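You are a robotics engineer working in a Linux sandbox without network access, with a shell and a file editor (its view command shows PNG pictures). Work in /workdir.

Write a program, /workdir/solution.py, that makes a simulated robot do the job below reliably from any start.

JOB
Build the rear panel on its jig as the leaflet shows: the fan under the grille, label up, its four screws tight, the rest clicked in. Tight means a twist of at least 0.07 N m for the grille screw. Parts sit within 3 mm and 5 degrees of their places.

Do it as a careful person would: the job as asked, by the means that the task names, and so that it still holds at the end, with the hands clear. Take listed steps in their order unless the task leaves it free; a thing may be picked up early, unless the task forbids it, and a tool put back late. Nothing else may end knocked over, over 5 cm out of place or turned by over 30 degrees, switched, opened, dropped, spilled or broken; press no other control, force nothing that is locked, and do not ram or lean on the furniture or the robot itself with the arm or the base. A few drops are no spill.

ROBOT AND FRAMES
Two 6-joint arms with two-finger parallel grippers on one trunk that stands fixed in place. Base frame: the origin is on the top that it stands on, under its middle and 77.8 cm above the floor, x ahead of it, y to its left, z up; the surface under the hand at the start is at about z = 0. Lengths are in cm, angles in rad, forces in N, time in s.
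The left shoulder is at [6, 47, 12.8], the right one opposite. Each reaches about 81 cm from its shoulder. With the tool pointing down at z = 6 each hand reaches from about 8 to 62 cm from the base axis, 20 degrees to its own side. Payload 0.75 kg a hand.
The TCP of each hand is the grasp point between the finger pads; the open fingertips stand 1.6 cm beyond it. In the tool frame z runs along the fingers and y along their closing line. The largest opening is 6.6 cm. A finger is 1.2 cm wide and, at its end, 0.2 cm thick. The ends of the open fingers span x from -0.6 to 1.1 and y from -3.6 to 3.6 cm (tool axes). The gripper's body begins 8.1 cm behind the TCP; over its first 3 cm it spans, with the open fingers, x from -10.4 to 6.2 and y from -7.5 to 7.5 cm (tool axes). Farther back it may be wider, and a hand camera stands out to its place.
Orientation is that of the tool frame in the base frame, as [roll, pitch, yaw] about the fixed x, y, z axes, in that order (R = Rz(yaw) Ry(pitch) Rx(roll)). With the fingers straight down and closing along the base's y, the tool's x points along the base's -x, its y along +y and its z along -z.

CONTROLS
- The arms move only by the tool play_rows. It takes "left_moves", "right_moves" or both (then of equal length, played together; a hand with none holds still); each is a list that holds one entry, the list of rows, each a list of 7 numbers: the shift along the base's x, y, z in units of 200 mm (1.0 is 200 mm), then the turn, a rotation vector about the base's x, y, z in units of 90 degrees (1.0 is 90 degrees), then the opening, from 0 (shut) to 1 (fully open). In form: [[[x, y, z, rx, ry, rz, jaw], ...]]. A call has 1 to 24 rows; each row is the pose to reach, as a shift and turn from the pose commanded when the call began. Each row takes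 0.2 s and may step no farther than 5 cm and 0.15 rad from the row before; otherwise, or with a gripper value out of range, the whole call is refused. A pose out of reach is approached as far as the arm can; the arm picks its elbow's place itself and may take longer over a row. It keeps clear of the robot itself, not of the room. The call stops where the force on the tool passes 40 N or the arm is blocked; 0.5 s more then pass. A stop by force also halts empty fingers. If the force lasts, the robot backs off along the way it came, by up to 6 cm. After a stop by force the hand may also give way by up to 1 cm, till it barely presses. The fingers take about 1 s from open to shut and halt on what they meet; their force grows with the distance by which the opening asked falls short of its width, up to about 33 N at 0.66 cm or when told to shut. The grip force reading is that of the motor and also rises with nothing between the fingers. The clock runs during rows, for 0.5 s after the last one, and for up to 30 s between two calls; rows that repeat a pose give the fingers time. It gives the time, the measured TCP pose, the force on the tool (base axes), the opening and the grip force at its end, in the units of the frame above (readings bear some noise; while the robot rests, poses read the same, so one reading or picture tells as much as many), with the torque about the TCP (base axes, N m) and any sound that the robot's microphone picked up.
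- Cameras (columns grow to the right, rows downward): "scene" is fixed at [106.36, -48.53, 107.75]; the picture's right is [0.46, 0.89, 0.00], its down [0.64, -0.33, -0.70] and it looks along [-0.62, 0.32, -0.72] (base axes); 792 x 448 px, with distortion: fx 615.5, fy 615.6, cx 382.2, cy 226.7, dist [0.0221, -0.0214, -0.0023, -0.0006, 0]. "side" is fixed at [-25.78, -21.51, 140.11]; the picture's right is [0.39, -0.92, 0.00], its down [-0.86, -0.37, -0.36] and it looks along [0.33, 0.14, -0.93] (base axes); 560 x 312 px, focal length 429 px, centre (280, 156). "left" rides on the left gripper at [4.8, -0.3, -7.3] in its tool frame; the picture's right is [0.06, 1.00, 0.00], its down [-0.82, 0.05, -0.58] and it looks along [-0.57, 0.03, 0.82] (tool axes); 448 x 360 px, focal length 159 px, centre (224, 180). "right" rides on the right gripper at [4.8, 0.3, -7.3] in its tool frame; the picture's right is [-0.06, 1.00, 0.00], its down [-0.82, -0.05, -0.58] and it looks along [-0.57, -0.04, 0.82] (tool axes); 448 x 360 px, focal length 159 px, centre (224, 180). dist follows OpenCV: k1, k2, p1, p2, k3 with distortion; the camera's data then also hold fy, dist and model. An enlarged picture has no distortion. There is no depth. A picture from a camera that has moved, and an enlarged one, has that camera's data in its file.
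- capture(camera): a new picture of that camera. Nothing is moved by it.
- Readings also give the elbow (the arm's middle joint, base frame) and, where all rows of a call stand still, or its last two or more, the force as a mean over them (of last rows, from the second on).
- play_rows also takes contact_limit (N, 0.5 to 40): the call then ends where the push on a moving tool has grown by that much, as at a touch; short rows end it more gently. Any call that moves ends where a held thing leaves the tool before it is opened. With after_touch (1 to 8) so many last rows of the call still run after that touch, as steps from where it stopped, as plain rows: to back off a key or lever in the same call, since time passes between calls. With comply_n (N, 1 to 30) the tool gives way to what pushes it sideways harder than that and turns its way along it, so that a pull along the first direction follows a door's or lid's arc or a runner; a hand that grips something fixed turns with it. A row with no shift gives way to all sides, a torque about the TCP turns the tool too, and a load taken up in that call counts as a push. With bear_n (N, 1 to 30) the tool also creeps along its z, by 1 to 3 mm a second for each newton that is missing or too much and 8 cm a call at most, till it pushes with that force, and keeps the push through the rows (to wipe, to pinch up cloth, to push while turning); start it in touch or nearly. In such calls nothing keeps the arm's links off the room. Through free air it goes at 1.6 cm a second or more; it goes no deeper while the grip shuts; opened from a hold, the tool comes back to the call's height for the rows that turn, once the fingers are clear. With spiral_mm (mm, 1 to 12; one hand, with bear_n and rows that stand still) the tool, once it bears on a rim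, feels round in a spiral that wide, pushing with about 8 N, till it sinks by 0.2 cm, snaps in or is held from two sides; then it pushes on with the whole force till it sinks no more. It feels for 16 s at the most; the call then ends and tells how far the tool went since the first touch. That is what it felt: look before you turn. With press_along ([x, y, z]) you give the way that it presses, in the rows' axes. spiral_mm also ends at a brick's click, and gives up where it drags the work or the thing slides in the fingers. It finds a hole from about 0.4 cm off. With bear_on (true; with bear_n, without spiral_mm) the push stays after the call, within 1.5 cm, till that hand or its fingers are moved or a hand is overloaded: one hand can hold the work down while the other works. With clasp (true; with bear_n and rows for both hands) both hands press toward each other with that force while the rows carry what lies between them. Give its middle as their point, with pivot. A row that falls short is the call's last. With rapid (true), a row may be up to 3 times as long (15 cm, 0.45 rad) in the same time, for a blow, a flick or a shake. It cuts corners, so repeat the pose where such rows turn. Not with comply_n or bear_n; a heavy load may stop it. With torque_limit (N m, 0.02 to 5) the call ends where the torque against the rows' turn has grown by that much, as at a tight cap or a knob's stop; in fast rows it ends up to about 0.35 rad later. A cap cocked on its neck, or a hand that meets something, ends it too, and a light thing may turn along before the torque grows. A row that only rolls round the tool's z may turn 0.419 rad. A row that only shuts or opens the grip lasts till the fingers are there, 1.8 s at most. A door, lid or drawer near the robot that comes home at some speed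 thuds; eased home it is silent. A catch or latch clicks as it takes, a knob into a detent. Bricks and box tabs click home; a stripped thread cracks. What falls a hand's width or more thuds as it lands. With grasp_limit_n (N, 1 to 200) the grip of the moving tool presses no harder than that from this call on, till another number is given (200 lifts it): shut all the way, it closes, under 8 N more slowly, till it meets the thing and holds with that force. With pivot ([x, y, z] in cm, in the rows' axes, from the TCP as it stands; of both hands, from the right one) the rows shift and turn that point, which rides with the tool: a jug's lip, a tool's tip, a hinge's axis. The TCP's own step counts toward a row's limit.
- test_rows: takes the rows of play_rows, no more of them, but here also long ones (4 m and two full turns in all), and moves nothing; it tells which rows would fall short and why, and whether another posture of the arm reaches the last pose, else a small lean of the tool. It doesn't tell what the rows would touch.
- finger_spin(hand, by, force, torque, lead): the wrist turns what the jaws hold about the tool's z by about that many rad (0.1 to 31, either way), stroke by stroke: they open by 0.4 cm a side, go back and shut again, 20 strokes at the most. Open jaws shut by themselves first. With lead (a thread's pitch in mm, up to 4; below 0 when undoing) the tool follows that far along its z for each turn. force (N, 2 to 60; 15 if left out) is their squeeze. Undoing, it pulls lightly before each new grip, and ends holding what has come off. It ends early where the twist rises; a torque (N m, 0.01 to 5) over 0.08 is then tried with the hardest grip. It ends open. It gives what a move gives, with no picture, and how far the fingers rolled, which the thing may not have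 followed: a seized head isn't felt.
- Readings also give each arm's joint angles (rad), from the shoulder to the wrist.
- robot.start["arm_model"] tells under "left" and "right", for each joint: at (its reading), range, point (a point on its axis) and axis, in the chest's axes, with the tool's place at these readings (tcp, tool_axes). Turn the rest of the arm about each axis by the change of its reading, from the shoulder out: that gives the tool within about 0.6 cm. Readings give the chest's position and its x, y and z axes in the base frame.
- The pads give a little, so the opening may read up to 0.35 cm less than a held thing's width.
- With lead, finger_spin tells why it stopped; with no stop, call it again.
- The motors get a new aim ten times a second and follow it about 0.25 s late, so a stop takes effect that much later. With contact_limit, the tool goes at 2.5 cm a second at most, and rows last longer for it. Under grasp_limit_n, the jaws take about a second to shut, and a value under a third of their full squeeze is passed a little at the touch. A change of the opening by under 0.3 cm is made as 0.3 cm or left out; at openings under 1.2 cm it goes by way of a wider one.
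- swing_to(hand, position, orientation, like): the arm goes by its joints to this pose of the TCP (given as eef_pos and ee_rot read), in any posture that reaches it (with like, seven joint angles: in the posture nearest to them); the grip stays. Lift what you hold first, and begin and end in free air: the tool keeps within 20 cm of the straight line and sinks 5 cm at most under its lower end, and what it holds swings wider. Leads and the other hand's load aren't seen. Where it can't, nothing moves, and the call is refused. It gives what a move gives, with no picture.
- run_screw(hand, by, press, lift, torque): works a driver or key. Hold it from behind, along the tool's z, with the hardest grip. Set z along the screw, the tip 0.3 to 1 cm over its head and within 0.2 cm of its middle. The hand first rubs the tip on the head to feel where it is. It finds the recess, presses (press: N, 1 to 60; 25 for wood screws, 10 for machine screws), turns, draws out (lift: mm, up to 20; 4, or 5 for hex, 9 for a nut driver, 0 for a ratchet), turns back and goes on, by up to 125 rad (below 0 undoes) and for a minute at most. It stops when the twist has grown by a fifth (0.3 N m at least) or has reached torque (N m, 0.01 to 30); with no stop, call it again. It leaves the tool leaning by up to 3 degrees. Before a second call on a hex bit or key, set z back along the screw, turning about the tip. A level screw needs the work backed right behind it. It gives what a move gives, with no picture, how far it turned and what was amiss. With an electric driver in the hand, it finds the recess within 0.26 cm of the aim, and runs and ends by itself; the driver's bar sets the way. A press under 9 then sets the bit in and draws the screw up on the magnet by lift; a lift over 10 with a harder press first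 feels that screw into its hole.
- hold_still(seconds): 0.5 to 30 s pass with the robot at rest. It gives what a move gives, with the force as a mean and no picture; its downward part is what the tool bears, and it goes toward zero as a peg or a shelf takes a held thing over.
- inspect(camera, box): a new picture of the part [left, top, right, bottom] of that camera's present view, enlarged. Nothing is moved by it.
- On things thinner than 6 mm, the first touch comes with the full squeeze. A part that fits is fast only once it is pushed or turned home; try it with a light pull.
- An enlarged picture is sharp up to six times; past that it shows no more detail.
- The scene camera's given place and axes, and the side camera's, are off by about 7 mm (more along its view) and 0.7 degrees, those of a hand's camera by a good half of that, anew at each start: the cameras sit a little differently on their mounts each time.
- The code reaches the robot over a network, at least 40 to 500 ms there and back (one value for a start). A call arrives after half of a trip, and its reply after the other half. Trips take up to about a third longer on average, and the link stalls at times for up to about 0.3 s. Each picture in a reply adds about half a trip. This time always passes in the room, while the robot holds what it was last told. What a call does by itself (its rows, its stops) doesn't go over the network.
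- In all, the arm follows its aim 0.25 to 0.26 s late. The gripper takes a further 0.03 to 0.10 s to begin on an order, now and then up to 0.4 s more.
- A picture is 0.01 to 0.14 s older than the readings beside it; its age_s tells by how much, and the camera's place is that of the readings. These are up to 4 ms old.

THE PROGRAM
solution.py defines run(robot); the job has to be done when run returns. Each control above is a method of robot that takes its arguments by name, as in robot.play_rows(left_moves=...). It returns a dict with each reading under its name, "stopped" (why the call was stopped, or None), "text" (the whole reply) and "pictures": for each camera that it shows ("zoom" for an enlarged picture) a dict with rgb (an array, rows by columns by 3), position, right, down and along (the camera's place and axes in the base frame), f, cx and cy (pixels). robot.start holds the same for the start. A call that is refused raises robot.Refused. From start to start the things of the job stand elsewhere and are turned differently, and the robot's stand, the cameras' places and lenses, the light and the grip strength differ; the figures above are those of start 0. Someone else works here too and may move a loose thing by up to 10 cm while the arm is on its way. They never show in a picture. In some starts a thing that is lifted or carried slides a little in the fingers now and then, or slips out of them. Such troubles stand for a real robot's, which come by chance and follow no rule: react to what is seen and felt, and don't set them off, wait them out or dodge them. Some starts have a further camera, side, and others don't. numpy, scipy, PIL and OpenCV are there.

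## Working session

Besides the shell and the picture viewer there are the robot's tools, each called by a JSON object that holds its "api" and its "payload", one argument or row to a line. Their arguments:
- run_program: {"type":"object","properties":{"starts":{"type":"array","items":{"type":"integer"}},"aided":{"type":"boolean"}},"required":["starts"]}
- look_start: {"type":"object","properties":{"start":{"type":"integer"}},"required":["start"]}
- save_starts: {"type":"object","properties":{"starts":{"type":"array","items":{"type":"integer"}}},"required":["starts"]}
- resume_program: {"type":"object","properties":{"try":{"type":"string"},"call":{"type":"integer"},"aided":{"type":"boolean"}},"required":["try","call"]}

Start 0 reads:
time: 0.0
left_eef_pos: [35.98, 21.41, 22.73]
left_ee_rot: [3.135, -0.009, 3.14]
left_ft_force: [0.0, -1.0, 0.5]
left_moment: [-0.03, 0.05, -0.02]
left_gripper_width: 6.59
left_grasp_force: 0.0
left_joint angles: [0.707, 0.126, 0.0, 1.417, 0.0, 1.611, 0.703]
left_elbow: [13.29, 40.69, 41.82]
right_eef_pos: [34.87, -6.2, 22.6]
right_ee_rot: [-3.131, -0.007, -3.14]
right_ft_force: [-0.4, -0.3, -0.6]
right_moment: [0.04, -0.01, 0.01]
right_gripper_width: 6.59
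right_grasp_force: 0.0
right_joint angles: [0.955, 0.574, 0.0, 0.735, 0.0, 1.847, 0.953]
right_elbow: [18.31, -29.62, 34.8]
chest position: [0.02, 0.01, 12.8]
chest axes: [[1.0, -0.0002, 0.0], [0.0002, 1.0, 0.0], [0.0, 0.0, 1.0]]
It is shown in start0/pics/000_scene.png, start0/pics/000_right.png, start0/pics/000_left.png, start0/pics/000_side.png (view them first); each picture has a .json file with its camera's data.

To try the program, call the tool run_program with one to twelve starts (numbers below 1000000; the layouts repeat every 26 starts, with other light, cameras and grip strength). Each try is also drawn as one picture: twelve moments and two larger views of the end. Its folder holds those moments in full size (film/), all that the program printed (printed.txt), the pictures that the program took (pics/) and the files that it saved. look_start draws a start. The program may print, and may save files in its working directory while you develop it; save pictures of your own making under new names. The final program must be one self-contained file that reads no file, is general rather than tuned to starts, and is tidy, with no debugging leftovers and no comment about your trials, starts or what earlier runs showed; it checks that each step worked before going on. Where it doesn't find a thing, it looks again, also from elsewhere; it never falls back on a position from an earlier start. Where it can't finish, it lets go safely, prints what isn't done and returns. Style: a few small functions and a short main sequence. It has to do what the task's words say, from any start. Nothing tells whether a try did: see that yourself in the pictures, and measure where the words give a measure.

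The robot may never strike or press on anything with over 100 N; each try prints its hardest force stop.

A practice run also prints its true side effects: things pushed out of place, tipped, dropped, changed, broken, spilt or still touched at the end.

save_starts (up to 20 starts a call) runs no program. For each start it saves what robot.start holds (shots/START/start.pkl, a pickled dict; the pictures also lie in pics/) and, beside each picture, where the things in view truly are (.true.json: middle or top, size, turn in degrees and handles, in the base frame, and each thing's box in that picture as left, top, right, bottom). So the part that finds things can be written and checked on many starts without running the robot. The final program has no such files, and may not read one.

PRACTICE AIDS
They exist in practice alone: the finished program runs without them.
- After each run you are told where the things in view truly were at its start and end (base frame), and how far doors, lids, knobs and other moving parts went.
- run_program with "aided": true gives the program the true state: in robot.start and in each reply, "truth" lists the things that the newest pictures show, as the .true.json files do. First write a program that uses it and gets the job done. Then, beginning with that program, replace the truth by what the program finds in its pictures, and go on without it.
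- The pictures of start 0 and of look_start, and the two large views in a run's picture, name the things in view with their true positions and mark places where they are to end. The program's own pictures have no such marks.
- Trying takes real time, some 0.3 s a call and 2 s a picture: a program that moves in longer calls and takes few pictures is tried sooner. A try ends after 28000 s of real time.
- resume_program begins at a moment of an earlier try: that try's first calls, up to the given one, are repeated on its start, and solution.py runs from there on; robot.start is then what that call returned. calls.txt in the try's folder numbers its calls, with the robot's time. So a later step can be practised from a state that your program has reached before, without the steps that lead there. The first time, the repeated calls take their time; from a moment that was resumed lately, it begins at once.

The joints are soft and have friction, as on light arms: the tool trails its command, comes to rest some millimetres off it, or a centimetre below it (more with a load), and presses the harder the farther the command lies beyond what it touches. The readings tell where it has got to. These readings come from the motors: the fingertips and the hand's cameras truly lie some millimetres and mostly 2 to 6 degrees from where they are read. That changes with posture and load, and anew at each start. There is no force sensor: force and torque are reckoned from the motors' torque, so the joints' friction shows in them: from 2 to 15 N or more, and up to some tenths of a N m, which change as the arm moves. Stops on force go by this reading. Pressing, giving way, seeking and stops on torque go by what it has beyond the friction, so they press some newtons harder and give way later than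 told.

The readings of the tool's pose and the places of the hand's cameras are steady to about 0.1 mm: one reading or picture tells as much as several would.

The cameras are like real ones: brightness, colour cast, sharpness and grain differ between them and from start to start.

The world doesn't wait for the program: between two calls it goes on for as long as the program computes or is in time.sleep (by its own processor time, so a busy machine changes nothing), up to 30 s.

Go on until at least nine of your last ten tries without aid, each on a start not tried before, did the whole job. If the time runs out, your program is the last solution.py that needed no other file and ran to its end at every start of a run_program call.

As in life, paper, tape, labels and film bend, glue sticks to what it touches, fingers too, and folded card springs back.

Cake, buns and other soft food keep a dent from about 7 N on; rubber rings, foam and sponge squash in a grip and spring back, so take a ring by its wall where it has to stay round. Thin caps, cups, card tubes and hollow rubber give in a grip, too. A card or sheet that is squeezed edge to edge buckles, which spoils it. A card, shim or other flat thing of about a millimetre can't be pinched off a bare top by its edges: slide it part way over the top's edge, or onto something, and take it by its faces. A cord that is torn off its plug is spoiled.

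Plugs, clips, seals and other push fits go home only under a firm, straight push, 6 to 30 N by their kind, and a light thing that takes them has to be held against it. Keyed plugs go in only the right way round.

```bash
cd /workdir; ls -laR . | head -60; cat start0/pics/*.json | head -150; nproc; free -g; python3 -c "import sys, numpy, scipy, cv2; print(sys.version, numpy.__version__, scipy.__version__, cv2.__version__)"
```

```text
.:
total 16
drwxr-xr-x  4 agent agent 4096 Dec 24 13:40 .
drwxr-xr-x 22 root  root  4096 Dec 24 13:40 ..
drwxr-xr-x  2 agent agent 4096 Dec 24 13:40 pics
drwxr-xr-x  3 agent agent 4096 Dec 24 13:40 start0

./pics:
total 8
drwxr-xr-x 2 agent agent 4096 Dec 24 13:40 .
drwxr-xr-x 4 agent agent 4096 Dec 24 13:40 ..

./start0:
total 12
drwxr-xr-x 3 agent agent 4096 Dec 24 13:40 .
drwxr-xr-x 4 agent agent 4096 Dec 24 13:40 ..
drwxr-xr-x 2 agent agent 4096 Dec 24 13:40 pics

./start0/pics:
total 1288
drwxr-xr-x 2 agent agent   4096 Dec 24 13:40 .
drwxr-xr-x 3 agent agent   4096 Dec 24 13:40 ..
-rw-r--r-- 1 agent agent    194 Jan  1  1970 000_left.json
-rw-r--r-- 1 agent agent 248426 Jan  1  1970 000_left.png
-rw-r--r-- 1 agent agent    194 Jan  1  1970 000_right.json
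-rw-r--r-- 1 agent agent 242291 Jan  1  1970 000_right.png
-rw-r--r-- 1 agent agent    277 Jan  1  1970 000_scene.json
-rw-r--r-- 1 agent agent 477515 Jan  1  1970 000_scene.png
-rw-r--r-- 1 agent agent    193 Jan  1  1970 000_side.json
-rw-r--r-- 1 agent agent 318306 Jan  1  1970 000_side.png
{"position": [31.27, 21.08, 30.0], "right": [-0.0577, 0.9983, 0.0071], "down": [0.8211, 0.0434, 0.5691], "along": [0.5678, 0.0387, -0.8222], "f": 158.9, "cx": 224.0, "cy": 180.0, "age_s": 0.024}{"position": [30.18, -5.77, 30.0], "right": [0.059, 0.9982, -0.0118], "down": [0.8204, -0.0417, 0.5703], "along": [0.5688, -0.0433, -0.8214], "f": 158.9, "cx": 224.0, "cy": 180.0, "age_s": 0.04}{"position": [106.36, -48.53, 107.75], "right": [0.4554, 0.8903, 0.0], "down": [0.6369, -0.3258, -0.6987], "along": [-0.6221, 0.3182, -0.7154], "f": 615.5, "cx": 382.2, "cy": 226.7, "fy": 615.6, "dist": [0.0221, -0.0214, -0.0023, -0.0006, 0], "model": "radial", "age_s": 0.107}{"position": [-25.78, -21.51, 140.11], "right": [0.392, -0.92, 0.0], "down": [-0.8587, -0.3659, -0.3587], "along": [0.33, 0.1406, -0.9334], "f": 428.6, "cx": 280.0, "cy": 156.0, "age_s": 0.073}2
               total        used        free      shared  buff/cache   available
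Mem:               3           0           3           0           0           3
Swap:              0           0           0
3.13.15 (main, Aug  5 2026, 12:25:43) [GCC 15.3.0] 2.3.5 1.16.1 4.12.0
```

View /workdir/start0/pics/000_scene.png

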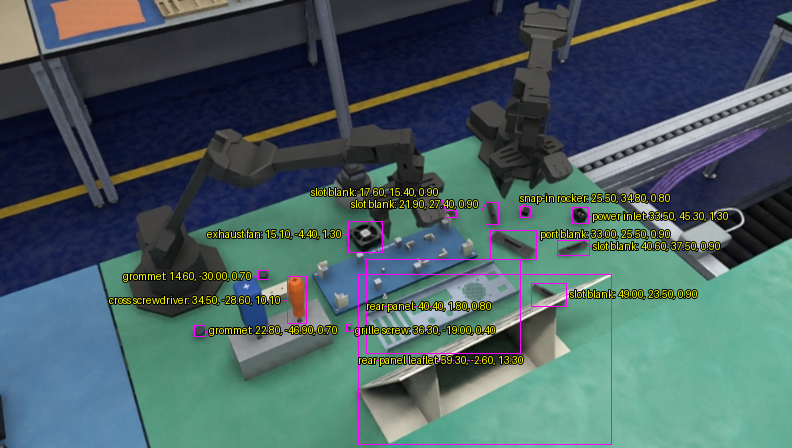

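View /workdir/start0/pics/000_right.png

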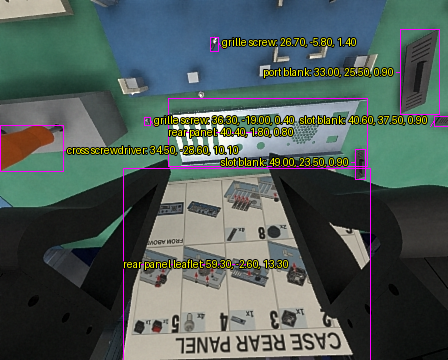

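View /workdir/start0/pics/000_left.png

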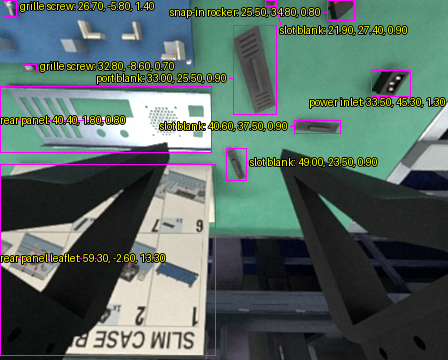

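View /workdir/start0/pics/000_side.png

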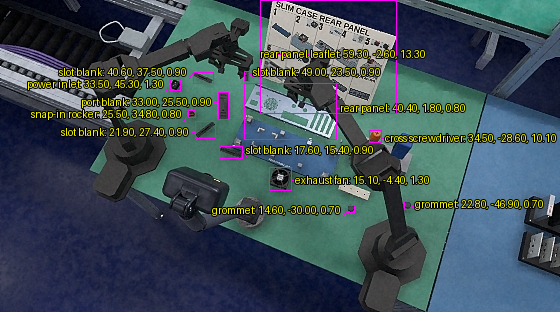

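{"api": "save_starts", "payload": {
  "starts": [0,1,2,3,4,5,6,7,8,9,10,11,12,13,14,15,16,17,18,19]
}}

```text
shots/0: start.pkl, pics/000_scene.true.json, pics/000_right.true.json, pics/000_left.true.json, pics/000_side.true.json
shots/1: start.pkl, pics/000_scene.true.json, pics/000_right.true.json, pics/000_left.true.json, pics/000_side.true.json
shots/2: start.pkl, pics/000_scene.true.json, pics/000_right.true.json, pics/000_left.true.json, pics/000_side.true.json
shots/3: start.pkl, pics/000_scene.true.json, pics/000_right.true.json, pics/000_left.true.json, pics/000_side.true.json
shots/4: start.pkl, pics/000_scene.true.json, pics/000_right.true.json, pics/000_left.true.json, pics/000_side.true.json
shots/5: start.pkl, pics/000_scene.true.json, pics/000_right.true.json, pics/000_left.true.json, pics/000_side.true.json
shots/6: start.pkl, pics/000_scene.true.json, pics/000_right.true.json, pics/000_left.true.json, pics/000_side.true.json
shots/7: start.pkl, pics/000_scene.true.json, pics/000_right.true.json, pics/000_left.true.json, pics/000_side.true.json
shots/8: start.pkl, pics/000_scene.true.json, pics/000_right.true.json, pics/000_left.true.json, pics/000_side.true.json
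shots/9: start.pkl, pics/000_scene.true.json, pics/000_right.true.json, pics/000_left.true.json, pics/000_side.true.json
shots/10: start.pkl, pics/000_scene.true.json, pics/000_right.true.json, pics/000_left.true.json, pics/000_side.true.json
shots/11: start.pkl, pics/000_scene.true.json, pics/000_right.true.json, pics/000_left.true.json, pics/000_side.true.json
shots/12: start.pkl, pics/000_scene.true.json, pics/000_right.true.json, pics/000_left.true.json, pics/000_side.true.json
shots/13: start.pkl, pics/000_scene.true.json, pics/000_right.true.json, pics/000_left.true.json, pics/000_side.true.json
shots/14: start.pkl, pics/000_scene.true.json, pics/000_right.true.json, pics/000_left.true.json, pics/000_side.true.json
shots/15: start.pkl, pics/000_scene.true.json, pics/000_right.true.json, pics/000_left.true.json, pics/000_side.true.json
shots/16: start.pkl, pics/000_scene.true.json, pics/000_right.true.json, pics/000_left.true.json, pics/000_side.true.json
shots/17: start.pkl, pics/000_scene.true.json, pics/000_right.true.json, pics/000_left.true.json, pics/000_side.true.json
shots/18: start.pkl, pics/000_scene.true.json, pics/000_right.true.json, pics/000_left.true.json, pics/000_side.true.json
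shots/19: start.pkl, pics/000_scene.true.json, pics/000_right.true.json, pics/000_left.true.json, pics/000_side.true.json
```

{"api": "save_starts", "payload": {
  "starts": [20,21,22,23,24,25]
}}

```text
shots/20: start.pkl, pics/000_scene.true.json, pics/000_right.true.json, pics/000_left.true.json, pics/000_side.true.json
shots/21: start.pkl, pics/000_scene.true.json, pics/000_right.true.json, pics/000_left.true.json, pics/000_side.true.json
shots/22: start.pkl, pics/000_scene.true.json, pics/000_right.true.json, pics/000_left.true.json, pics/000_side.true.json
shots/23: start.pkl, pics/000_scene.true.json, pics/000_right.true.json, pics/000_left.true.json, pics/000_side.true.json
shots/24: start.pkl, pics/000_scene.true.json, pics/000_right.true.json, pics/000_left.true.json, pics/000_side.true.json
shots/25: start.pkl, pics/000_scene.true.json, pics/000_right.true.json, pics/000_left.true.json, pics/000_side.true.json
```

```bash
cd /workdir; ls shots/0 shots/0/pics; cat shots/0/pics/000_scene.true.json; echo; python3 -c "
import pickle,numpy as np
s=pickle.load(open('shots/0/start.pkl','rb'))
for k,v in s.items():
    if k=='pictures':
        for c,p in v.items(): print(c,{a:(b.shape if hasattr(b,'shape') and b.ndim==3 else b) for a,b in p.items()})
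    else: print(k,':',v)
"
```

```text
shots/0:
pics
start.pkl

shots/0/pics:
000_left.json
000_left.png
000_left.true.json
000_right.json
000_right.png
000_right.true.json
000_scene.json
000_scene.png
000_scene.true.json
000_side.json
000_side.png
000_side.true.json
{"time_s": 0.0, "things": [{"name": "exhaust fan", "centre": [15.1, -4.4, 1.3], "size": [6.0, 6.0, 2.5], "yaw": -85.0, "tilt": 0, "foot_top_z": [0.0, 2.5], "box": [348, 221, 382, 252]}, {"name": "rear panel", "centre": [40.4, 1.8, 0.8], "size": [33.0, 10.0, 1.6], "yaw": -90.0, "tilt": 0, "foot_top_z": [0.0, 1.6], "box": [366, 259, 520, 353]}, {"name": "grille screw", "centre": [32.8, -8.6, 0.7], "size": [0.9, 0.9, 1.4], "yaw": 41.0, "tilt": 180, "foot_top_z": [0.0, 1.4]}, {"name": "grille screw", "centre": [26.7, -5.8, 1.4], "size": [0.9, 0.9, 1.4], "yaw": -34.0, "tilt": 75, "foot_top_z": [0.7, 2.0]}, {"name": "grille screw", "centre": [36.3, -19.0, 0.4], "size": [0.9, 0.9, 1.4], "yaw": 0.0, "tilt": 75, "foot_top_z": [-0.3, 1.0], "box": [346, 324, 351, 331]}, {"name": "power inlet", "centre": [33.5, 45.3, 1.3], "size": [3.1, 2.4, 2.5], "yaw": 176.0, "tilt": 0, "foot_top_z": [0.0, 2.5], "box": [572, 207, 588, 223]}, {"name": "snap-in rocker", "centre": [25.5, 34.8, 0.8], "size": [2.2, 1.6, 2.2], "yaw": -49.0, "tilt": 82, "foot_top_z": [-0.2, 1.7], "box": [520, 206, 530, 217]}, {"name": "port blank", "centre": [33.0, 25.5, 0.9], "size": [10.6, 3.6, 1.7], "yaw": -155.0, "tilt": 0, "foot_top_z": [0.0, 1.7], "box": [490, 230, 536, 259]}, {"name": "grommet", "centre": [22.8, -46.9, 0.7], "size": [2.3, 2.3, 1.4], "yaw": 113.0, "tilt": 0, "foot_top_z": [0.0, 1.5], "box": [194, 325, 205, 336]}, {"name": "grommet", "centre": [14.6, -30.0, 0.7], "size": [2.3, 2.3, 1.4], "yaw": 161.0, "tilt": 0, "foot_top_z": [0.0, 1.5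], "box": [258, 270, 269, 279]}, {"name": "slot blank", "centre": [49.0, 23.5, 0.9], "size": [1.7, 7.8, 1.7], "yaw": -67.0, "tilt": 0, "foot_top_z": [0.0, 1.7], "box": [531, 283, 566, 306]}, {"name": "slot blank", "centre": [40.6, 37.5, 0.9], "size": [1.7, 7.8, 1.7], "yaw": 177.0, "tilt": 0, "foot_top_z": [0.0, 1.7], "box": [557, 240, 589, 255]}, {"name": "slot blank", "centre": [21.9, 27.4, 0.9], "size": [1.7, 7.8, 1.7], "yaw": -115.0, "tilt": 0, "foot_top_z": [0.0, 1.7], "box": [485, 202, 498, 224]}, {"name": "slot blank", "centre": [17.6, 15.4, 0.9], "size": [1.7, 7.8, 1.7], "yaw": -177.0, "tilt": 0, "foot_top_z": [0.0, 1.7], "box": [445, 210, 456, 217]}, {"name": "cross screwdriver", "centre": [34.5, -28.6, 10.1], "size": [3.2, 2.8, 19.0], "yaw": -90.0, "tilt": 1, "foot_top_z": [0.6, 19.6], "box": [287, 276, 306, 323]}, {"name": "rear panel leaflet", "centre": [59.3, -2.6, 13.3], "size": [42.0, 19.3, 26.5], "yaw": -89.0, "tilt": 0, "foot_top_z": [0.0, 26.5], "box": [358, 274, 611, 444]}]}
stopped : None
text : time: 0.0
left_eef_pos: [35.98, 21.41, 22.73]
left_ee_rot: [3.135, -0.009, 3.14]
left_ft_force: [0.0, -1.0, 0.5]
left_moment: [-0.03, 0.05, -0.02]
left_gripper_width: 6.59
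left_grasp_force: 0.0
left_joint angles: [0.707, 0.126, 0.0, 1.417, 0.0, 1.611, 0.703]
left_elbow: [13.29, 40.69, 41.82]
right_eef_pos: [34.87, -6.2, 22.6]
right_ee_rot: [-3.131, -0.007, -3.14]
right_ft_force: [-0.4, -0.3, -0.6]
right_moment: [0.04, -0.01, 0.01]
right_gripper_width: 6.59
right_grasp_force: 0.0
right_joint angles: [0.955, 0.574, 0.0, 0.735, 0.0, 1.847, 0.953]
right_elbow: [18.31, -29.62, 34.8]
chest position: [0.02, 0.01, 12.8]
chest axes: [[1.0, -0.0002, 0.0], [0.0002, 1.0, 0.0], [0.0, 0.0, 1.0]]
time : 0.0
left_eef_pos : [35.98, 21.41, 22.73]
left_ee_rot : [3.135, -0.009, 3.14]
left_ft_force : [0.0, -1.0, 0.5]
left_moment : [-0.03, 0.05, -0.02]
left_gripper_width : 6.59
left_grasp_force : 0.0
left_joint angles : [0.707, 0.126, 0.0, 1.417, 0.0, 1.611, 0.703]
left_elbow : [13.29, 40.69, 41.82]
right_eef_pos : [34.87, -6.2, 22.6]
right_ee_rot : [-3.131, -0.007, -3.14]
right_ft_force : [-0.4, -0.3, -0.6]
right_moment : [0.04, -0.01, 0.01]
right_gripper_width : 6.59
right_grasp_force : 0.0
right_joint angles : [0.955, 0.574, 0.0, 0.735, 0.0, 1.847, 0.953]
right_elbow : [18.31, -29.62, 34.8]
chest position : [0.02, 0.01, 12.8]
chest axes : [[1.0, -0.0002, 0.0], [0.0002, 1.0, 0.0], [0.0, 0.0, 1.0]]
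scene {'position': array([106.36, -48.53, 107.75]), 'right': array([0.4554, 0.8903, 0.    ]), 'down': array([ 0.6369, -0.3258, -0.6987]), 'along': array([-0.6221,  0.3182, -0.7154]), 'f': 615.5, 'cx': 382.2, 'cy': 226.7, 'fy': 615.6, 'dist': array([ 0.0221, -0.0214, -0.0023, -0.0006,  0.    ]), 'model': 'radial', 'age_s': 0.107, 'rgb': (448, 792, 3)}
right {'position': array([30.18, -5.77, 30.  ]), 'right': array([ 0.059 ,  0.9982, -0.0118]), 'down': array([ 0.8204, -0.0417,  0.5703]), 'along': array([ 0.5688, -0.0433, -0.8214]), 'f': 158.9, 'cx': 224.0, 'cy': 180.0, 'age_s': 0.04, 'rgb': (360, 448, 3)}
left {'position': array([31.27, 21.08, 30.  ]), 'right': array([-0.0577,  0.9983,  0.0071]), 'down': array([0.8211, 0.0434, 0.5691]), 'along': array([ 0.5678,  0.0387, -0.8222]), 'f': 158.9, 'cx': 224.0, 'cy': 180.0, 'age_s': 0.024, 'rgb': (360, 448, 3)}
side {'position': array([-25.78, -21.51, 140.11]), 'right': array([ 0.392, -0.92 ,  0.   ]), 'down': array([-0.8587, -0.3659, -0.3587]), 'along': array([ 0.33  ,  0.1406, -0.9334]), 'f': 428.6, 'cx': 280.0, 'cy': 156.0, 'age_s': 0.073, 'rgb': (312, 560, 3)}
arm_model : {'left': {'at': [0.70668, 0.12497, 0.0, 1.41686, 0.00017, 1.61146, 0.70407], 'range': [[-3.05433, 3.05433], [-1.81514, 1.22173], [0.0, 0.0], [0.03491, 3.10669], [-3.05433, 3.05433], [-1.8326, 2.19911], [-3.05433, 3.05433]], 'point': [[6.0, 47.0, -4.8], [6.0, 47.0, 0.0], [6.0, 47.0, 0.0], [13.34, 40.74, 29.03], [28.54, 27.76, 29.61], [36.14, 21.27, 29.9], [36.05, 21.35, 19.42]], 'axis': [[0.0, 0.0, -1.0], [0.6493, 0.7606, 0.0], [0.0, 0.0, 0.0], [0.6493, 0.7606, 0.0], [-0.7602, 0.649, -0.029], [0.6493, 0.7606, -0.0002], [0.0091, -0.0075, 0.9999]], 'slides': [False, False, False, False, False, False, False], 'tcp': [35.97, 21.42, 9.92], 'tool_axes': [[-1.0, 0.0017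, 0.0083], [0.0018, 1.0, 0.0074], [-0.0083, 0.0075, -0.9999]]}, 'right': {'at': [0.95522, 0.57352, 0.0, 0.73409, 0.0, 1.84726, 0.95312], 'range': [[-3.05433, 3.05433], [-1.81514, 1.22173], [0.0, 0.0], [0.03491, 3.10669], [-3.05433, 3.05433], [-1.8326, 2.19911], [-3.05433, 3.05433]], 'point': [[6.0, -47.0, -4.8], [6.0, -47.0, 0.0], [6.0, -47.0, 0.0], [18.29, -29.62, 21.97], [29.44, -13.86, 27.17], [35.01, -5.97, 29.78], [34.93, -6.09, 19.3]], 'axis': [[0.0, 0.0, 1.0], [-0.8165, 0.5774, 0.0], [0.0, 0.0, 0.0], [-0.8165, 0.5774, 0.0], [0.5575, 0.7884, 0.2601], [-0.8165, 0.5774, 0.0], [-0.0076, -0.0108, -0.9999]], 'slides': [False, False, False, False, False, False, False], 'tcp': [34.87, -6.19, 9.8], 'tool_axes': [[-1.0, -0.0013, 0.0069], [-0.0013, 0.9999, -0.0108], [-0.0068, -0.0108, -0.9999]]}}
```

```bash
cd /workdir; mkdir -p w; cat > w/sum.py <<'E'
import json,glob,sys,pickle
for s in range(26):
    th={}
    for f in glob.glob(f'shots/{s}/pics/*.true.json'):
        for t in json.load(open(f))['things']:
            th[(t['name'],tuple(t['centre']))]=t
    st=pickle.load(open(f'shots/{s}/start.pkl','rb'))
    print('=====',s,list(st['pictures']),st['left_eef_pos'],st['right_eef_pos'],st['pictures']['scene']['position'], st['arm_model']['left']['point'][1])
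    for k in sorted(th):
        t=th[k]; print('  ',t['name'],t['centre'],t['size'],t['yaw'],t['tilt'],t['foot_top_z'],{a:b for a,b in t.items() if a not in('name','centre','size','yaw','tilt','foot_top_z','box')})
E
python3 w/sum.py | head -250
```

```text
===== 0 ['scene', 'right', 'left', 'side'] [35.98, 21.41, 22.73] [34.87, -6.2, 22.6] [106.36 -48.53 107.75] [6.0, 47.0, 0.0]
   cross screwdriver [34.5, -28.6, 10.1] [3.2, 2.8, 19.0] -90.0 1 [0.6, 19.6] {}
   exhaust fan [15.1, -4.4, 1.3] [6.0, 6.0, 2.5] -85.0 0 [0.0, 2.5] {}
   grille screw [26.7, -5.8, 1.4] [0.9, 0.9, 1.4] -34.0 75 [0.7, 2.0] {}
   grille screw [32.8, -8.6, 0.7] [0.9, 0.9, 1.4] 41.0 180 [0.0, 1.4] {}
   grille screw [36.3, -19.0, 0.4] [0.9, 0.9, 1.4] 0.0 75 [-0.3, 1.0] {}
   grommet [14.6, -30.0, 0.7] [2.3, 2.3, 1.4] 161.0 0 [0.0, 1.5] {}
   grommet [22.8, -46.9, 0.7] [2.3, 2.3, 1.4] 113.0 0 [0.0, 1.5] {}
   port blank [33.0, 25.5, 0.9] [10.6, 3.6, 1.7] -155.0 0 [0.0, 1.7] {}
   power inlet [33.5, 45.3, 1.3] [3.1, 2.4, 2.5] 176.0 0 [0.0, 2.5] {}
   rear panel [40.4, 1.8, 0.8] [33.0, 10.0, 1.6] -90.0 0 [0.0, 1.6] {}
   rear panel leaflet [59.3, -2.6, 13.3] [42.0, 19.3, 26.5] -89.0 0 [0.0, 26.5] {}
   slot blank [17.6, 15.4, 0.9] [1.7, 7.8, 1.7] -177.0 0 [0.0, 1.7] {}
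   slot blank [21.9, 27.4, 0.9] [1.7, 7.8, 1.7] -115.0 0 [0.0, 1.7] {}
   slot blank [40.6, 37.5, 0.9] [1.7, 7.8, 1.7] 177.0 0 [0.0, 1.7] {}
   slot blank [49.0, 23.5, 0.9] [1.7, 7.8, 1.7] -67.0 0 [0.0, 1.7] {}
   snap-in rocker [25.5, 34.8, 0.8] [2.2, 1.6, 2.2] -49.0 82 [-0.2, 1.7] {}
===== 1 ['scene', 'right', 'left', 'side'] [27.7, 39.48, 27.74] [39.57, -47.04, 20.46] [-13.66 -56.97  96.01] [6.0, 47.0, 0.0]
   electric cross screwdriver [34.4, -27.3, 15.9] [4.2, 4.2, 13.4] -90.0 0 [9.2, 22.6] {}
   exhaust fan [8.3, 15.4, 1.3] [6.0, 6.0, 2.5] -27.0 0 [0.0, 2.5] {}
   grille screw [4.7, -21.3, 0.4] [0.9, 0.9, 1.4] -16.0 75 [-0.3, 1.0] {}
   grille screw [11.7, -6.6, 0.4] [0.9, 0.9, 1.4] -133.0 75 [-0.3, 1.0] {}
   grille screw [15.2, -9.6, 0.4] [0.9, 0.9, 1.4] -131.0 75 [-0.3, 1.0] {}
   grommet [12.2, -15.3, 0.7] [2.3, 2.3, 1.4] 167.0 0 [0.0, 1.5] {}
   grommet [25.5, -29.4, 0.7] [2.3, 2.3, 1.4] 157.0 0 [0.0, 1.5] {}
   port blank [45.8, 38.3, 0.9] [10.6, 3.6, 1.7] -70.0 0 [0.0, 1.7] {}
   power inlet [29.9, 48.1, 1.3] [3.1, 2.4, 2.5] -120.0 0 [0.0, 2.5] {}
   rear panel [42.3, 10.1, 0.8] [33.0, 10.0, 1.6] -86.0 0 [0.0, 1.6] {}
   slot blank [17.7, 31.5, 0.9] [1.7, 7.8, 1.7] 57.0 0 [0.0, 1.7] {}
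   slot blank [21.8, 52.3, 0.9] [1.7, 7.8, 1.7] 44.0 0 [0.0, 1.7] {}
   slot blank [37.4, 34.0, 0.9] [1.7, 7.8, 1.7] -176.0 0 [0.0, 1.7] {}
   slot blank [43.6, 56.5, 0.9] [1.7, 7.8, 1.7] 78.0 0 [0.0, 1.7] {}
   snap-in rocker [6.3, 32.8, 0.8] [2.2, 1.6, 2.2] 10.0 82 [-0.2, 1.7] {}Traceback (most recent call last):
  File "/workdir/w/sum.py", line 10, in <module>
    t=th[k]; print('  ',t['name'],t['centre'],t['size'],t['yaw'],t['tilt'],t['foot_top_z'],{a:b for a,b in t.items() if a not in('name','centre','size','yaw','tilt','foot_top_z','box')})
                                              ~^^^^^^^^
KeyError: 'size'
```

```bash
cd /workdir; python3 -c "
from PIL import Image
ims=[Image.open(f'shots/{s}/pics/000_scene.png') for s in range(6)]
W,H=ims[0].size
o=Image.new('RGB',(W*2,H*3))
for i,m in enumerate(ims): o.paste(m,((i%2)*W,(i//2)*H))
o.save('w/m.png')"
```

```text
(no output)
```

View /workdir/w/m.png

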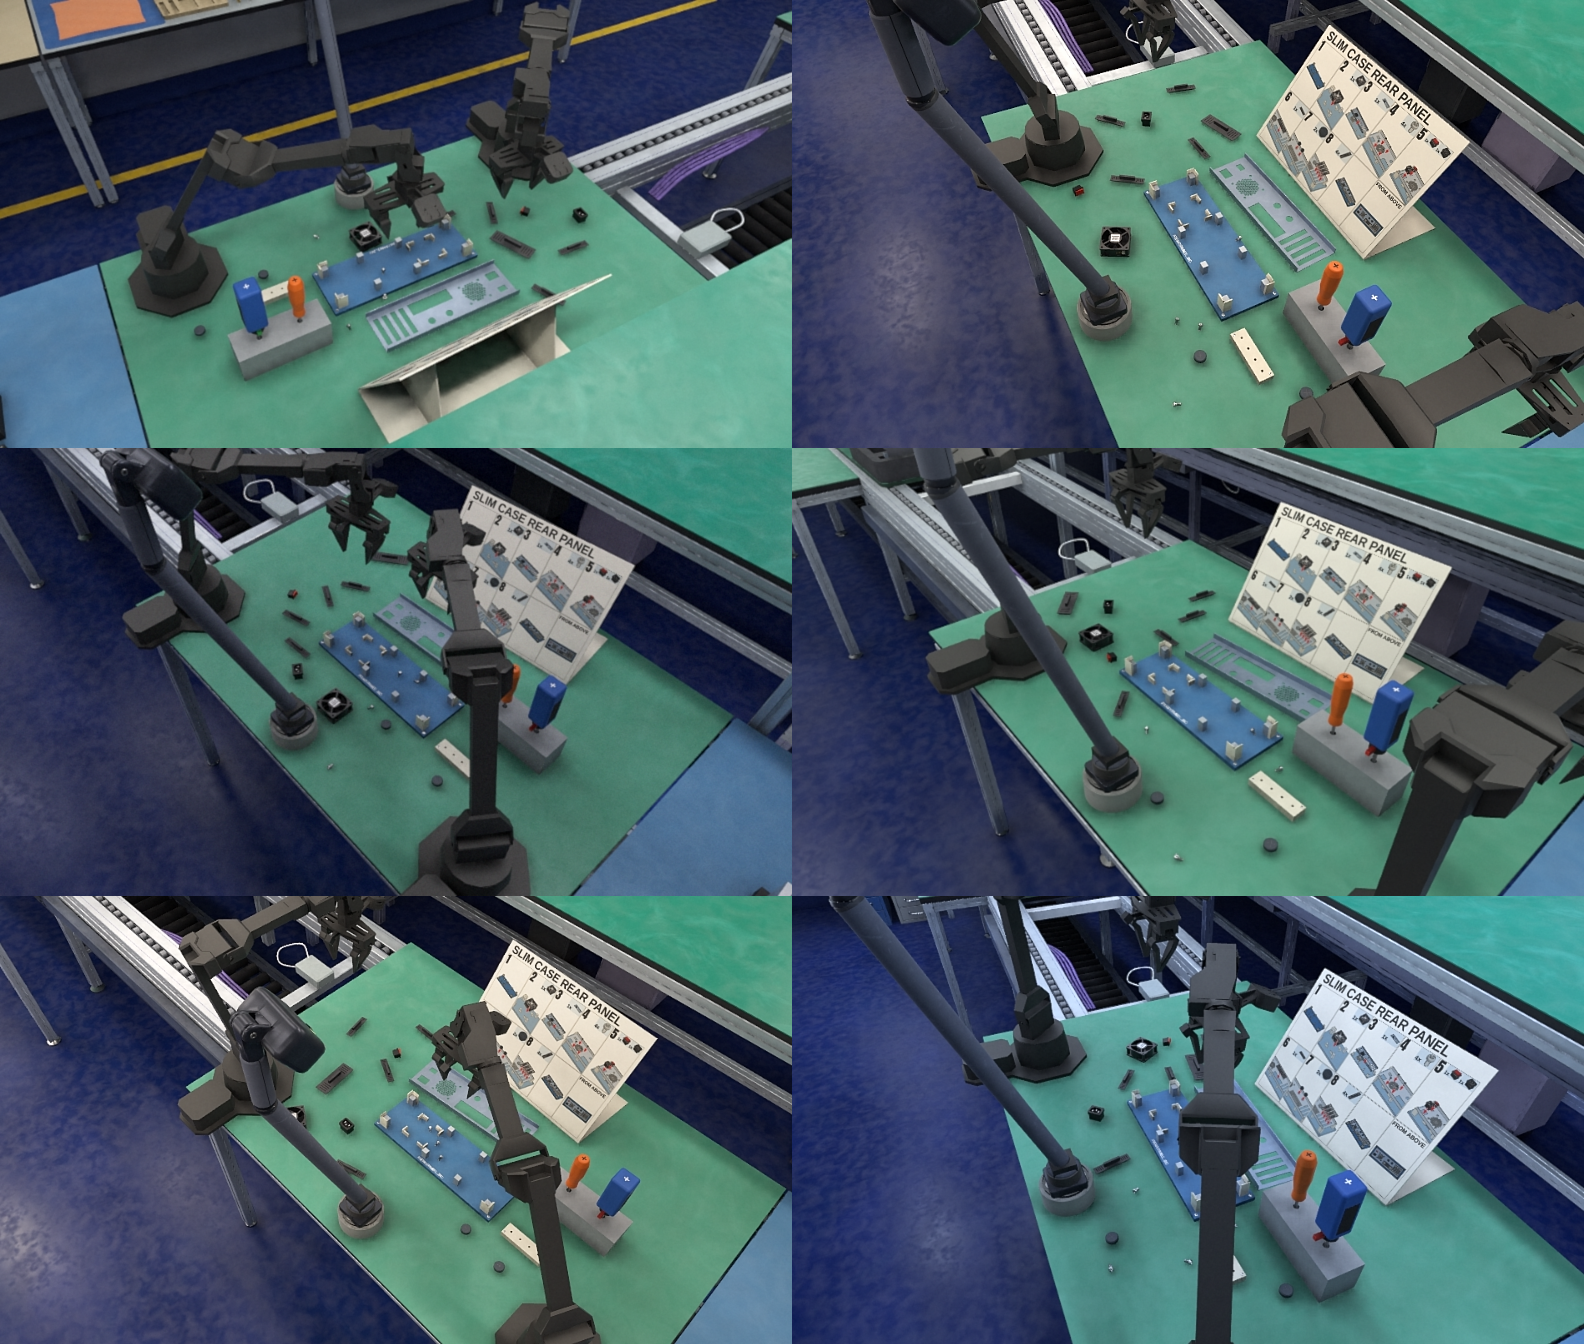

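```bash
cd /workdir; cat > w/sum.py <<'E'
import json,glob,sys,pickle
for s in range(26):
    th={}
    for f in glob.glob(f'shots/{s}/pics/*.true.json'):
        for t in json.load(open(f))['things']:
            th[(t['name'],str(t.get('centre',t.get('top'))))]=t
    st=pickle.load(open(f'shots/{s}/start.pkl','rb'))
    print('=====',s,list(st['pictures']),st['left_eef_pos'],st['right_eef_pos'],st['pictures']['scene']['position'], st['arm_model']['left']['point'][1])
    for k in sorted(th):
        t=th[k]
        if 'size' in t:
            print('  ',t['name'],t['centre'],t['yaw'],t['tilt'],{a:b for a,b in t.items() if a not in('name','centre','size','yaw','tilt','foot_top_z','box')} or '')
        else: print('  ',t)
E
python3 w/sum.py > w/sum.txt; sed -n 18,140p w/sum.txt; grep ===== w/sum.txt
```

```text
===== 1 ['scene', 'right', 'left', 'side'] [27.7, 39.48, 27.74] [39.57, -47.04, 20.46] [-13.66 -56.97  96.01] [6.0, 47.0, 0.0]
   electric cross screwdriver [34.4, -27.3, 15.9] -90.0 0 
   exhaust fan [8.3, 15.4, 1.3] -27.0 0 
   grille screw [11.7, -6.6, 0.4] -133.0 75 
   grille screw [15.2, -9.6, 0.4] -131.0 75 
   grille screw [4.7, -21.3, 0.4] -16.0 75 
   grommet [12.2, -15.3, 0.7] 167.0 0 
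   grommet [25.5, -29.4, 0.7] 157.0 0 
   port blank [45.8, 38.3, 0.9] -70.0 0 
   power inlet [29.9, 48.1, 1.3] -120.0 0 
   rear panel [42.3, 10.1, 0.8] -86.0 0 
   slot blank [17.7, 31.5, 0.9] 57.0 0 
   slot blank [21.8, 52.3, 0.9] 44.0 0 
   slot blank [37.4, 34.0, 0.9] -176.0 0 
   slot blank [43.6, 56.5, 0.9] 78.0 0 
   snap-in rocker [6.3, 32.8, 0.8] 10.0 82 
   {'name': 'way bar (green end pushed in: it drives in; red: o', 'centre': [33.9, -27.3, 10.8], 'moves': 'slides', 'axis': [-1.0, 0.0, -0.01], 'now': 0.5, 'shut_open': [-0.5, 0.5]}
===== 2 ['scene', 'right', 'left', 'side'] [32.06, 15.04, 22.72] [34.62, -7.65, 22.58] [-36.42 -67.37 112.93] [6.0, 47.0, 0.0]
   cross screwdriver [34.5, -28.6, 10.1] -90.0 1 
   exhaust fan [10.2, -1.2, 1.3] -179.0 0 
   grille screw [0.2, -12.2, 0.4] 9.0 75 
   grille screw [26.9, -4.4, 1.4] -161.0 75 
   grille screw [28.4, -8.6, 1.4] 108.0 75 
   grommet [13.9, -29.7, 0.7] 71.0 0 
   grommet [15.5, -12.5, 0.7] -99.0 0 
   port blank [53.3, 27.6, 0.9] 126.0 0 
   power inlet [10.0, 11.9, 1.3] 58.0 0 
   rear panel [41.4, -1.6, 0.8] -87.0 0 
   rear panel leaflet [61.4, -9.9, 13.3] -84.0 0 
   slot blank [14.8, 18.6, 0.9] 4.0 0 
   slot blank [20.5, 26.6, 0.9] 14.0 0 
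   slot blank [31.3, 27.4, 0.9] -28.0 0 
   slot blank [39.0, 25.4, 0.9] -149.0 0 
   snap-in rocker [24.8, 33.8, 0.8] 32.0 82 
===== 3 ['scene', 'right', 'left', 'side'] [35.07, 39.39, 25.5] [39.59, -47.02, 20.51] [-34.01 -57.88  77.36] [6.0, 47.0, 0.0]
   electric cross screwdriver [34.4, -27.3, 15.9] -90.0 0 
   exhaust fan [22.2, 39.6, 1.3] 93.0 0 
   grille screw [0.0, -17.8, 0.4] -108.0 75 
   grille screw [13.2, 7.9, 0.4] -125.0 75 
   grille screw [25.7, -15.0, 0.4] -159.0 75 
   grille screw [28.2, -6.0, 1.4] -106.0 75 
   grommet [12.5, -25.4, 0.7] -145.0 0 
   grommet [4.3, -6.8, 0.7] 54.0 0 
   port blank [25.6, 58.1, 0.9] -132.0 0 
   power inlet [32.0, 48.8, 1.3] 50.0 0 
   rear panel [41.8, 6.5, 0.8] 97.0 0 
   slot blank [13.8, 17.3, 0.9] 131.0 0 
   slot blank [35.6, 30.1, 0.9] -179.0 0 
   slot blank [46.6, 33.4, 0.9] -95.0 0 
   slot blank [54.9, 39.2, 0.9] 83.0 0 
   snap-in rocker [20.8, 31.4, 0.8] -99.0 82 
===== 4 ['scene', 'right', 'left', 'side'] [34.98, 42.02, 26.23] [28.97, 0.14, 22.5] [-39.27 -46.57 122.81] [6.0, 47.0, 0.0]
   cross screwdriver [34.5, -28.6, 10.1] -90.0 1 
   exhaust fan [5.7, 30.4, 1.3] 145.0 0 
   grille screw [23.3, -2.0, 1.4] -174.0 75 
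   grille screw [25.8, 1.2, 1.4] -179.0 75 
   grille screw [27.6, 5.2, 1.4] -136.0 75 
   grommet [12.8, -28.6, 0.7] 8.0 0 
   grommet [14.2, -18.1, 0.7] -18.0 0 
   port blank [21.9, 33.5, 0.9] 6.0 0 
   power inlet [13.7, 19.8, 1.3] 90.0 0 
   rear panel [41.2, 3.8, 0.8] -86.0 0 
   rear panel leaflet [61.9, -1.5, 13.3] -95.0 0 
   slot blank [33.5, 26.1, 0.9] 151.0 0 
   slot blank [38.3, 43.0, 0.9] -77.0 0 
   slot blank [50.4, 27.8, 0.9] 177.0 0 
   slot blank [6.5, 10.7, 0.9] 15.0 0 
   snap-in rocker [39.5, 28.3, 0.8] 61.0 82 
===== 5 ['scene', 'right', 'left', 'side'] [27.37, 22.53, 33.65] [29.04, -0.21, 22.58] [ -5.95 -64.16  75.97] [6.0, 47.0, 0.0]
   cross screwdriver [34.5, -23.6, 10.1] -90.0 1 
   exhaust fan [29.9, 38.7, 1.3] -150.0 0 
   grille screw [12.2, -4.1, 0.4] 27.0 75 
   grille screw [14.8, -22.4, 0.4] 128.0 75 
   grille screw [2.3, -18.2, 0.4] 84.0 75 
   grille screw [25.7, -18.8, 0.4] -121.0 75 
   grommet [26.9, -34.0, 0.7] -10.0 0 
   grommet [4.3, -13.1, 0.7] -69.0 0 
   port blank [40.1, 27.3, 0.9] -101.0 0 
   power inlet [11.5, 19.2, 1.3] -43.0 0 
   rear panel [39.8, 2.8, 0.8] -93.0 0 
   slot blank [10.1, 4.2, 0.9] 99.0 0 
   slot blank [22.2, 29.3, 0.9] -39.0 0 
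   slot blank [32.6, 26.0, 0.9] -10.0 0 
   slot blank [47.1, 35.9, 0.9] -14.0 0 
   snap-in rocker [37.5, 40.1, 0.8] 69.0 82 
===== 6 ['scene', 'right', 'left', 'side'] [34.94, 5.89, 22.56] [29.15, -20.15, 30.65] [-29.81 -61.54 118.11] [6.0, 47.0, 0.0]
   cross screwdriver [34.5, -28.6, 10.1] -90.0 1 
   electric cross screwdriver [34.4, -37.3, 15.9] -90.0 0 
   exhaust fan [4.9, 19.2, 1.3] -162.0 0 
   grille screw [14.1, -30.9, 0.4] -140.0 75 
   grille screw [17.8, -37.0, 0.4] 123.0 75 
   grommet [11.7, -14.0, 0.7] -7.0 0 
   grommet [9.4, -24.9, 0.7] -124.0 0 
   port blank [17.9, 37.4, 0.9] 165.0 0 
   power inlet [12.8, 1.0, 1.3] 135.0 0 
   rear panel [40.2, 0.1, 0.8] -87.0 0 
   slot blank [13.0, 27.7, 0.9] -29.0 0 
   slot blank [22.8, 26.5, 0.9] 29.0 0 
   slot blank [40.0, 24.7, 0.9] 139.0 0 
   slot blank [9.7, 10.2, 0.9] 55.0 0 
   snap-in rocker [28.7, 30.1, 0.8] 176.0 82 
   {'name': 'way bar (green end pushed in: it drives in; red: o', 'centre': [33.9, -37.3, 10.8], 'moves': 'slides', 'axis': [-1.0, 0.0, -0.01], 'now': 0.5, 'shut_open': [-0.5, 0.5]}
===== 7 ['scene', 'right', 'left', 'side'] [28.27, 30.92, 35.3] [39.58, -47.0, 20.42] [-26.68 -60.73  77.95] [6.0, 47.0, 0.0]
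   electric cross screwdriver [34.4, -27.3, 15.9] -90.0 0 
   exhaust fan [20.7, 55.1, 1.3] -133.0 0 
   grille screw [14.7, -3.8, 0.4] -139.0 75 
   grille screw [15.3, -14.0, 0.4] -124.0 75 
   grille screw [27.1, 15.3, 1.4] 121.0 75 
   grille screw [9.9, -17.3, 0.4] 66.0 75 
   grommet [42.4, -11.0, 0.7] 121.0 0 
   grommet [44.8, -16.2, 0.7] -168.0 0 
   port blank [29.0, 35.9, 0.9] 40.0 0 
   power inlet [31.0, 47.0, 1.3] 43.0 0 
   rear panel [42.9, 9.8, 0.8] -88.0 0 
   slot blank [14.1, 34.8, 0.9] -112.0 0 
   slot blank [39.0, 40.1, 0.9] 169.0 0 
   slot blank [5.0, 21.8, 0.9] 78.0 0 
   slot blank [9.4, 13.1, 0.9] -109.0 0 
   snap-in rocker [22.8, 47.7, 0.8] 55.0 82 
===== 8 ['scene', 'right', 'left', 'side'] [33.62, 32.67, 28.8] [28.89, -2.25, 22.52] [ 92.01 -15.1   74.45] [6.0, 47.0, 0.0]
   cross screwdriver [34.5, -28.6, 10.1] -90.0 1 
   exhaust fan [22.5, 42.4, 1.3] -157.0 0 
   grille screw [18.2, -13.3, 0.7] 163.0 180 
===== 0 ['scene', 'right', 'left', 'side'] [35.98, 21.41, 22.73] [34.87, -6.2, 22.6] [106.36 -48.53 107.75] [6.0, 47.0, 0.0]
===== 1 ['scene', 'right', 'left', 'side'] [27.7, 39.48, 27.74] [39.57, -47.04, 20.46] [-13.66 -56.97  96.01] [6.0, 47.0, 0.0]
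===== 2 ['scene', 'right', 'left', 'side'] [32.06, 15.04, 22.72] [34.62, -7.65, 22.58] [-36.42 -67.37 112.93] [6.0, 47.0, 0.0]
===== 3 ['scene', 'right', 'left', 'side'] [35.07, 39.39, 25.5] [39.59, -47.02, 20.51] [-34.01 -57.88  77.36] [6.0, 47.0, 0.0]
===== 4 ['scene', 'right', 'left', 'side'] [34.98, 42.02, 26.23] [28.97, 0.14, 22.5] [-39.27 -46.57 122.81] [6.0, 47.0, 0.0]
===== 5 ['scene', 'right', 'left', 'side'] [27.37, 22.53, 33.65] [29.04, -0.21, 22.58] [ -5.95 -64.16  75.97] [6.0, 47.0, 0.0]
===== 6 ['scene', 'right', 'left', 'side'] [34.94, 5.89, 22.56] [29.15, -20.15, 30.65] [-29.81 -61.54 118.11] [6.0, 47.0, 0.0]
===== 7 ['scene', 'right', 'left', 'side'] [28.27, 30.92, 35.3] [39.58, -47.0, 20.42] [-26.68 -60.73  77.95] [6.0, 47.0, 0.0]
===== 8 ['scene', 'right', 'left', 'side'] [33.62, 32.67, 28.8] [28.89, -2.25, 22.52] [ 92.01 -15.1   74.45] [6.0, 47.0, 0.0]
===== 9 ['scene', 'right', 'left', 'side'] [31.25, 27.94, 32.7] [35.02, -5.3, 22.52] [94.2  21.39 88.14] [6.0, 47.0, 0.0]
===== 10 ['scene', 'right', 'left', 'side'] [32.7, 13.57, 22.73] [33.21, -12.37, 25.35] [-28.24 -42.13  86.41] [6.0, 47.0, 0.0]
===== 11 ['scene', 'right', 'left', 'side'] [35.88, 35.52, 29.56] [29.04, -0.29, 22.46] [-17.21 -29.54  93.37] [6.0, 47.0, 0.0]
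===== 12 ['scene', 'right', 'left', 'side'] [32.83, 31.19, 25.36] [28.98, -1.32, 22.62] [90.84 38.04 84.13] [6.0, 47.0, 0.0]
===== 13 ['scene', 'right', 'left', 'side'] [29.72, 19.37, 26.25] [34.37, -8.45, 22.62] [-31.47 -81.62 102.36] [6.0, 47.0, 0.0]
===== 14 ['scene', 'right', 'left', 'side'] [39.08, 44.19, 26.96] [39.59, -47.03, 20.46] [  6.83 -66.65  87.26] [6.0, 47.0, 0.0]
===== 15 ['scene', 'right', 'left', 'side'] [30.35, 35.97, 34.99] [39.59, -46.96, 20.48] [-20.46 -57.8   91.23] [6.0, 47.0, 0.0]
===== 16 ['scene', 'right', 'left', 'side'] [29.41, 19.7, 28.98] [34.5, -8.09, 22.57] [-29.92 -64.77  66.18] [6.0, 47.0, 0.0]
===== 17 ['scene', 'right', 'left', 'side'] [35.02, 31.68, 29.6] [34.6, -7.55, 22.52] [-20.15 -61.55  53.64] [6.0, 47.0, 0.0]
===== 18 ['scene', 'right', 'left', 'side'] [32.25, 14.75, 22.73] [33.01, -12.84, 26.95] [-31.93 -48.04  63.53] [6.0, 47.0, 0.0]
===== 19 ['scene', 'right', 'left', 'side'] [38.42, 40.76, 30.28] [39.6, -47.0, 20.49] [-20.32 -49.81  85.54] [6.0, 47.0, 0.0]
===== 20 ['scene', 'right', 'left', 'side'] [30.61, 17.86, 26.69] [34.59, -7.72, 22.6] [-40.28 -50.32  64.88] [6.0, 47.0, 0.0]
===== 21 ['scene', 'right', 'left', 'side'] [31.94, 15.38, 22.73] [31.61, -15.88, 25.99] [ -28.12 -100.5   146.9 ] [6.0, 47.0, 0.0]
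===== 22 ['scene', 'right', 'left', 'side'] [29.75, 19.3, 29.89] [33.16, -12.5, 22.68] [-26.55  45.68  85.34] [6.0, 47.0, 0.0]
===== 23 ['scene', 'right', 'left', 'side'] [27.91, 31.24, 34.27] [39.56, -47.01, 20.46] [ 23.92 -91.95  45.64] [6.0, 47.0, 0.0]
===== 24 ['scene', 'right', 'left', 'side'] [34.56, 7.83, 22.61] [28.41, -21.24, 31.56] [-45.12 -66.8  108.09] [6.0, 47.0, 0.0]
===== 25 ['scene', 'right', 'left', 'side'] [34.23, 24.18, 22.78] [28.66, -4.41, 24.9] [ 46.19 -69.7   70.73] [6.0, 47.0, 0.0]
```

{"api": "look_start", "payload": {
  "start": 1
}}

```text
time: 0.0
left_eef_pos: [27.7, 39.48, 27.74]
left_ee_rot: [3.14, -0.005, 3.14]
left_ft_force: [0.5, -0.1, -0.5]
left_moment: [-0.04, -0.02, -0.01]
left_gripper_width: 6.6
left_grasp_force: 0.1
left_joint angles: [0.333, -0.41, 0.0, 1.812, 0.0, 1.745, 0.332]
left_elbow: [-0.11, 49.1, 42.7]
right_eef_pos: [39.57, -47.04, 20.46]
right_ee_rot: [-3.138, -0.011, 3.141]
right_ft_force: [0.3, 0.0, 0.2]
right_moment: [-0.03, 0.0, 0.0]
right_gripper_width: 6.6
right_grasp_force: 0.1
right_joint angles: [0.0, -0.068, 0.0, 1.73, -0.003, 1.492, 0.0]
right_elbow: [9.91, -47.0, 43.1]
chest position: [-0.0, -0.0, 12.81]
chest axes: [[1.0, 0.0, 0.0], [0.0, 1.0, 0.0], [0.0, 0.0, 1.0]]
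pictures: runs/003_start1/pics/000_scene.png, runs/003_start1/pics/000_right.png, runs/003_start1/pics/000_left.png, runs/003_start1/pics/000_side.png
```

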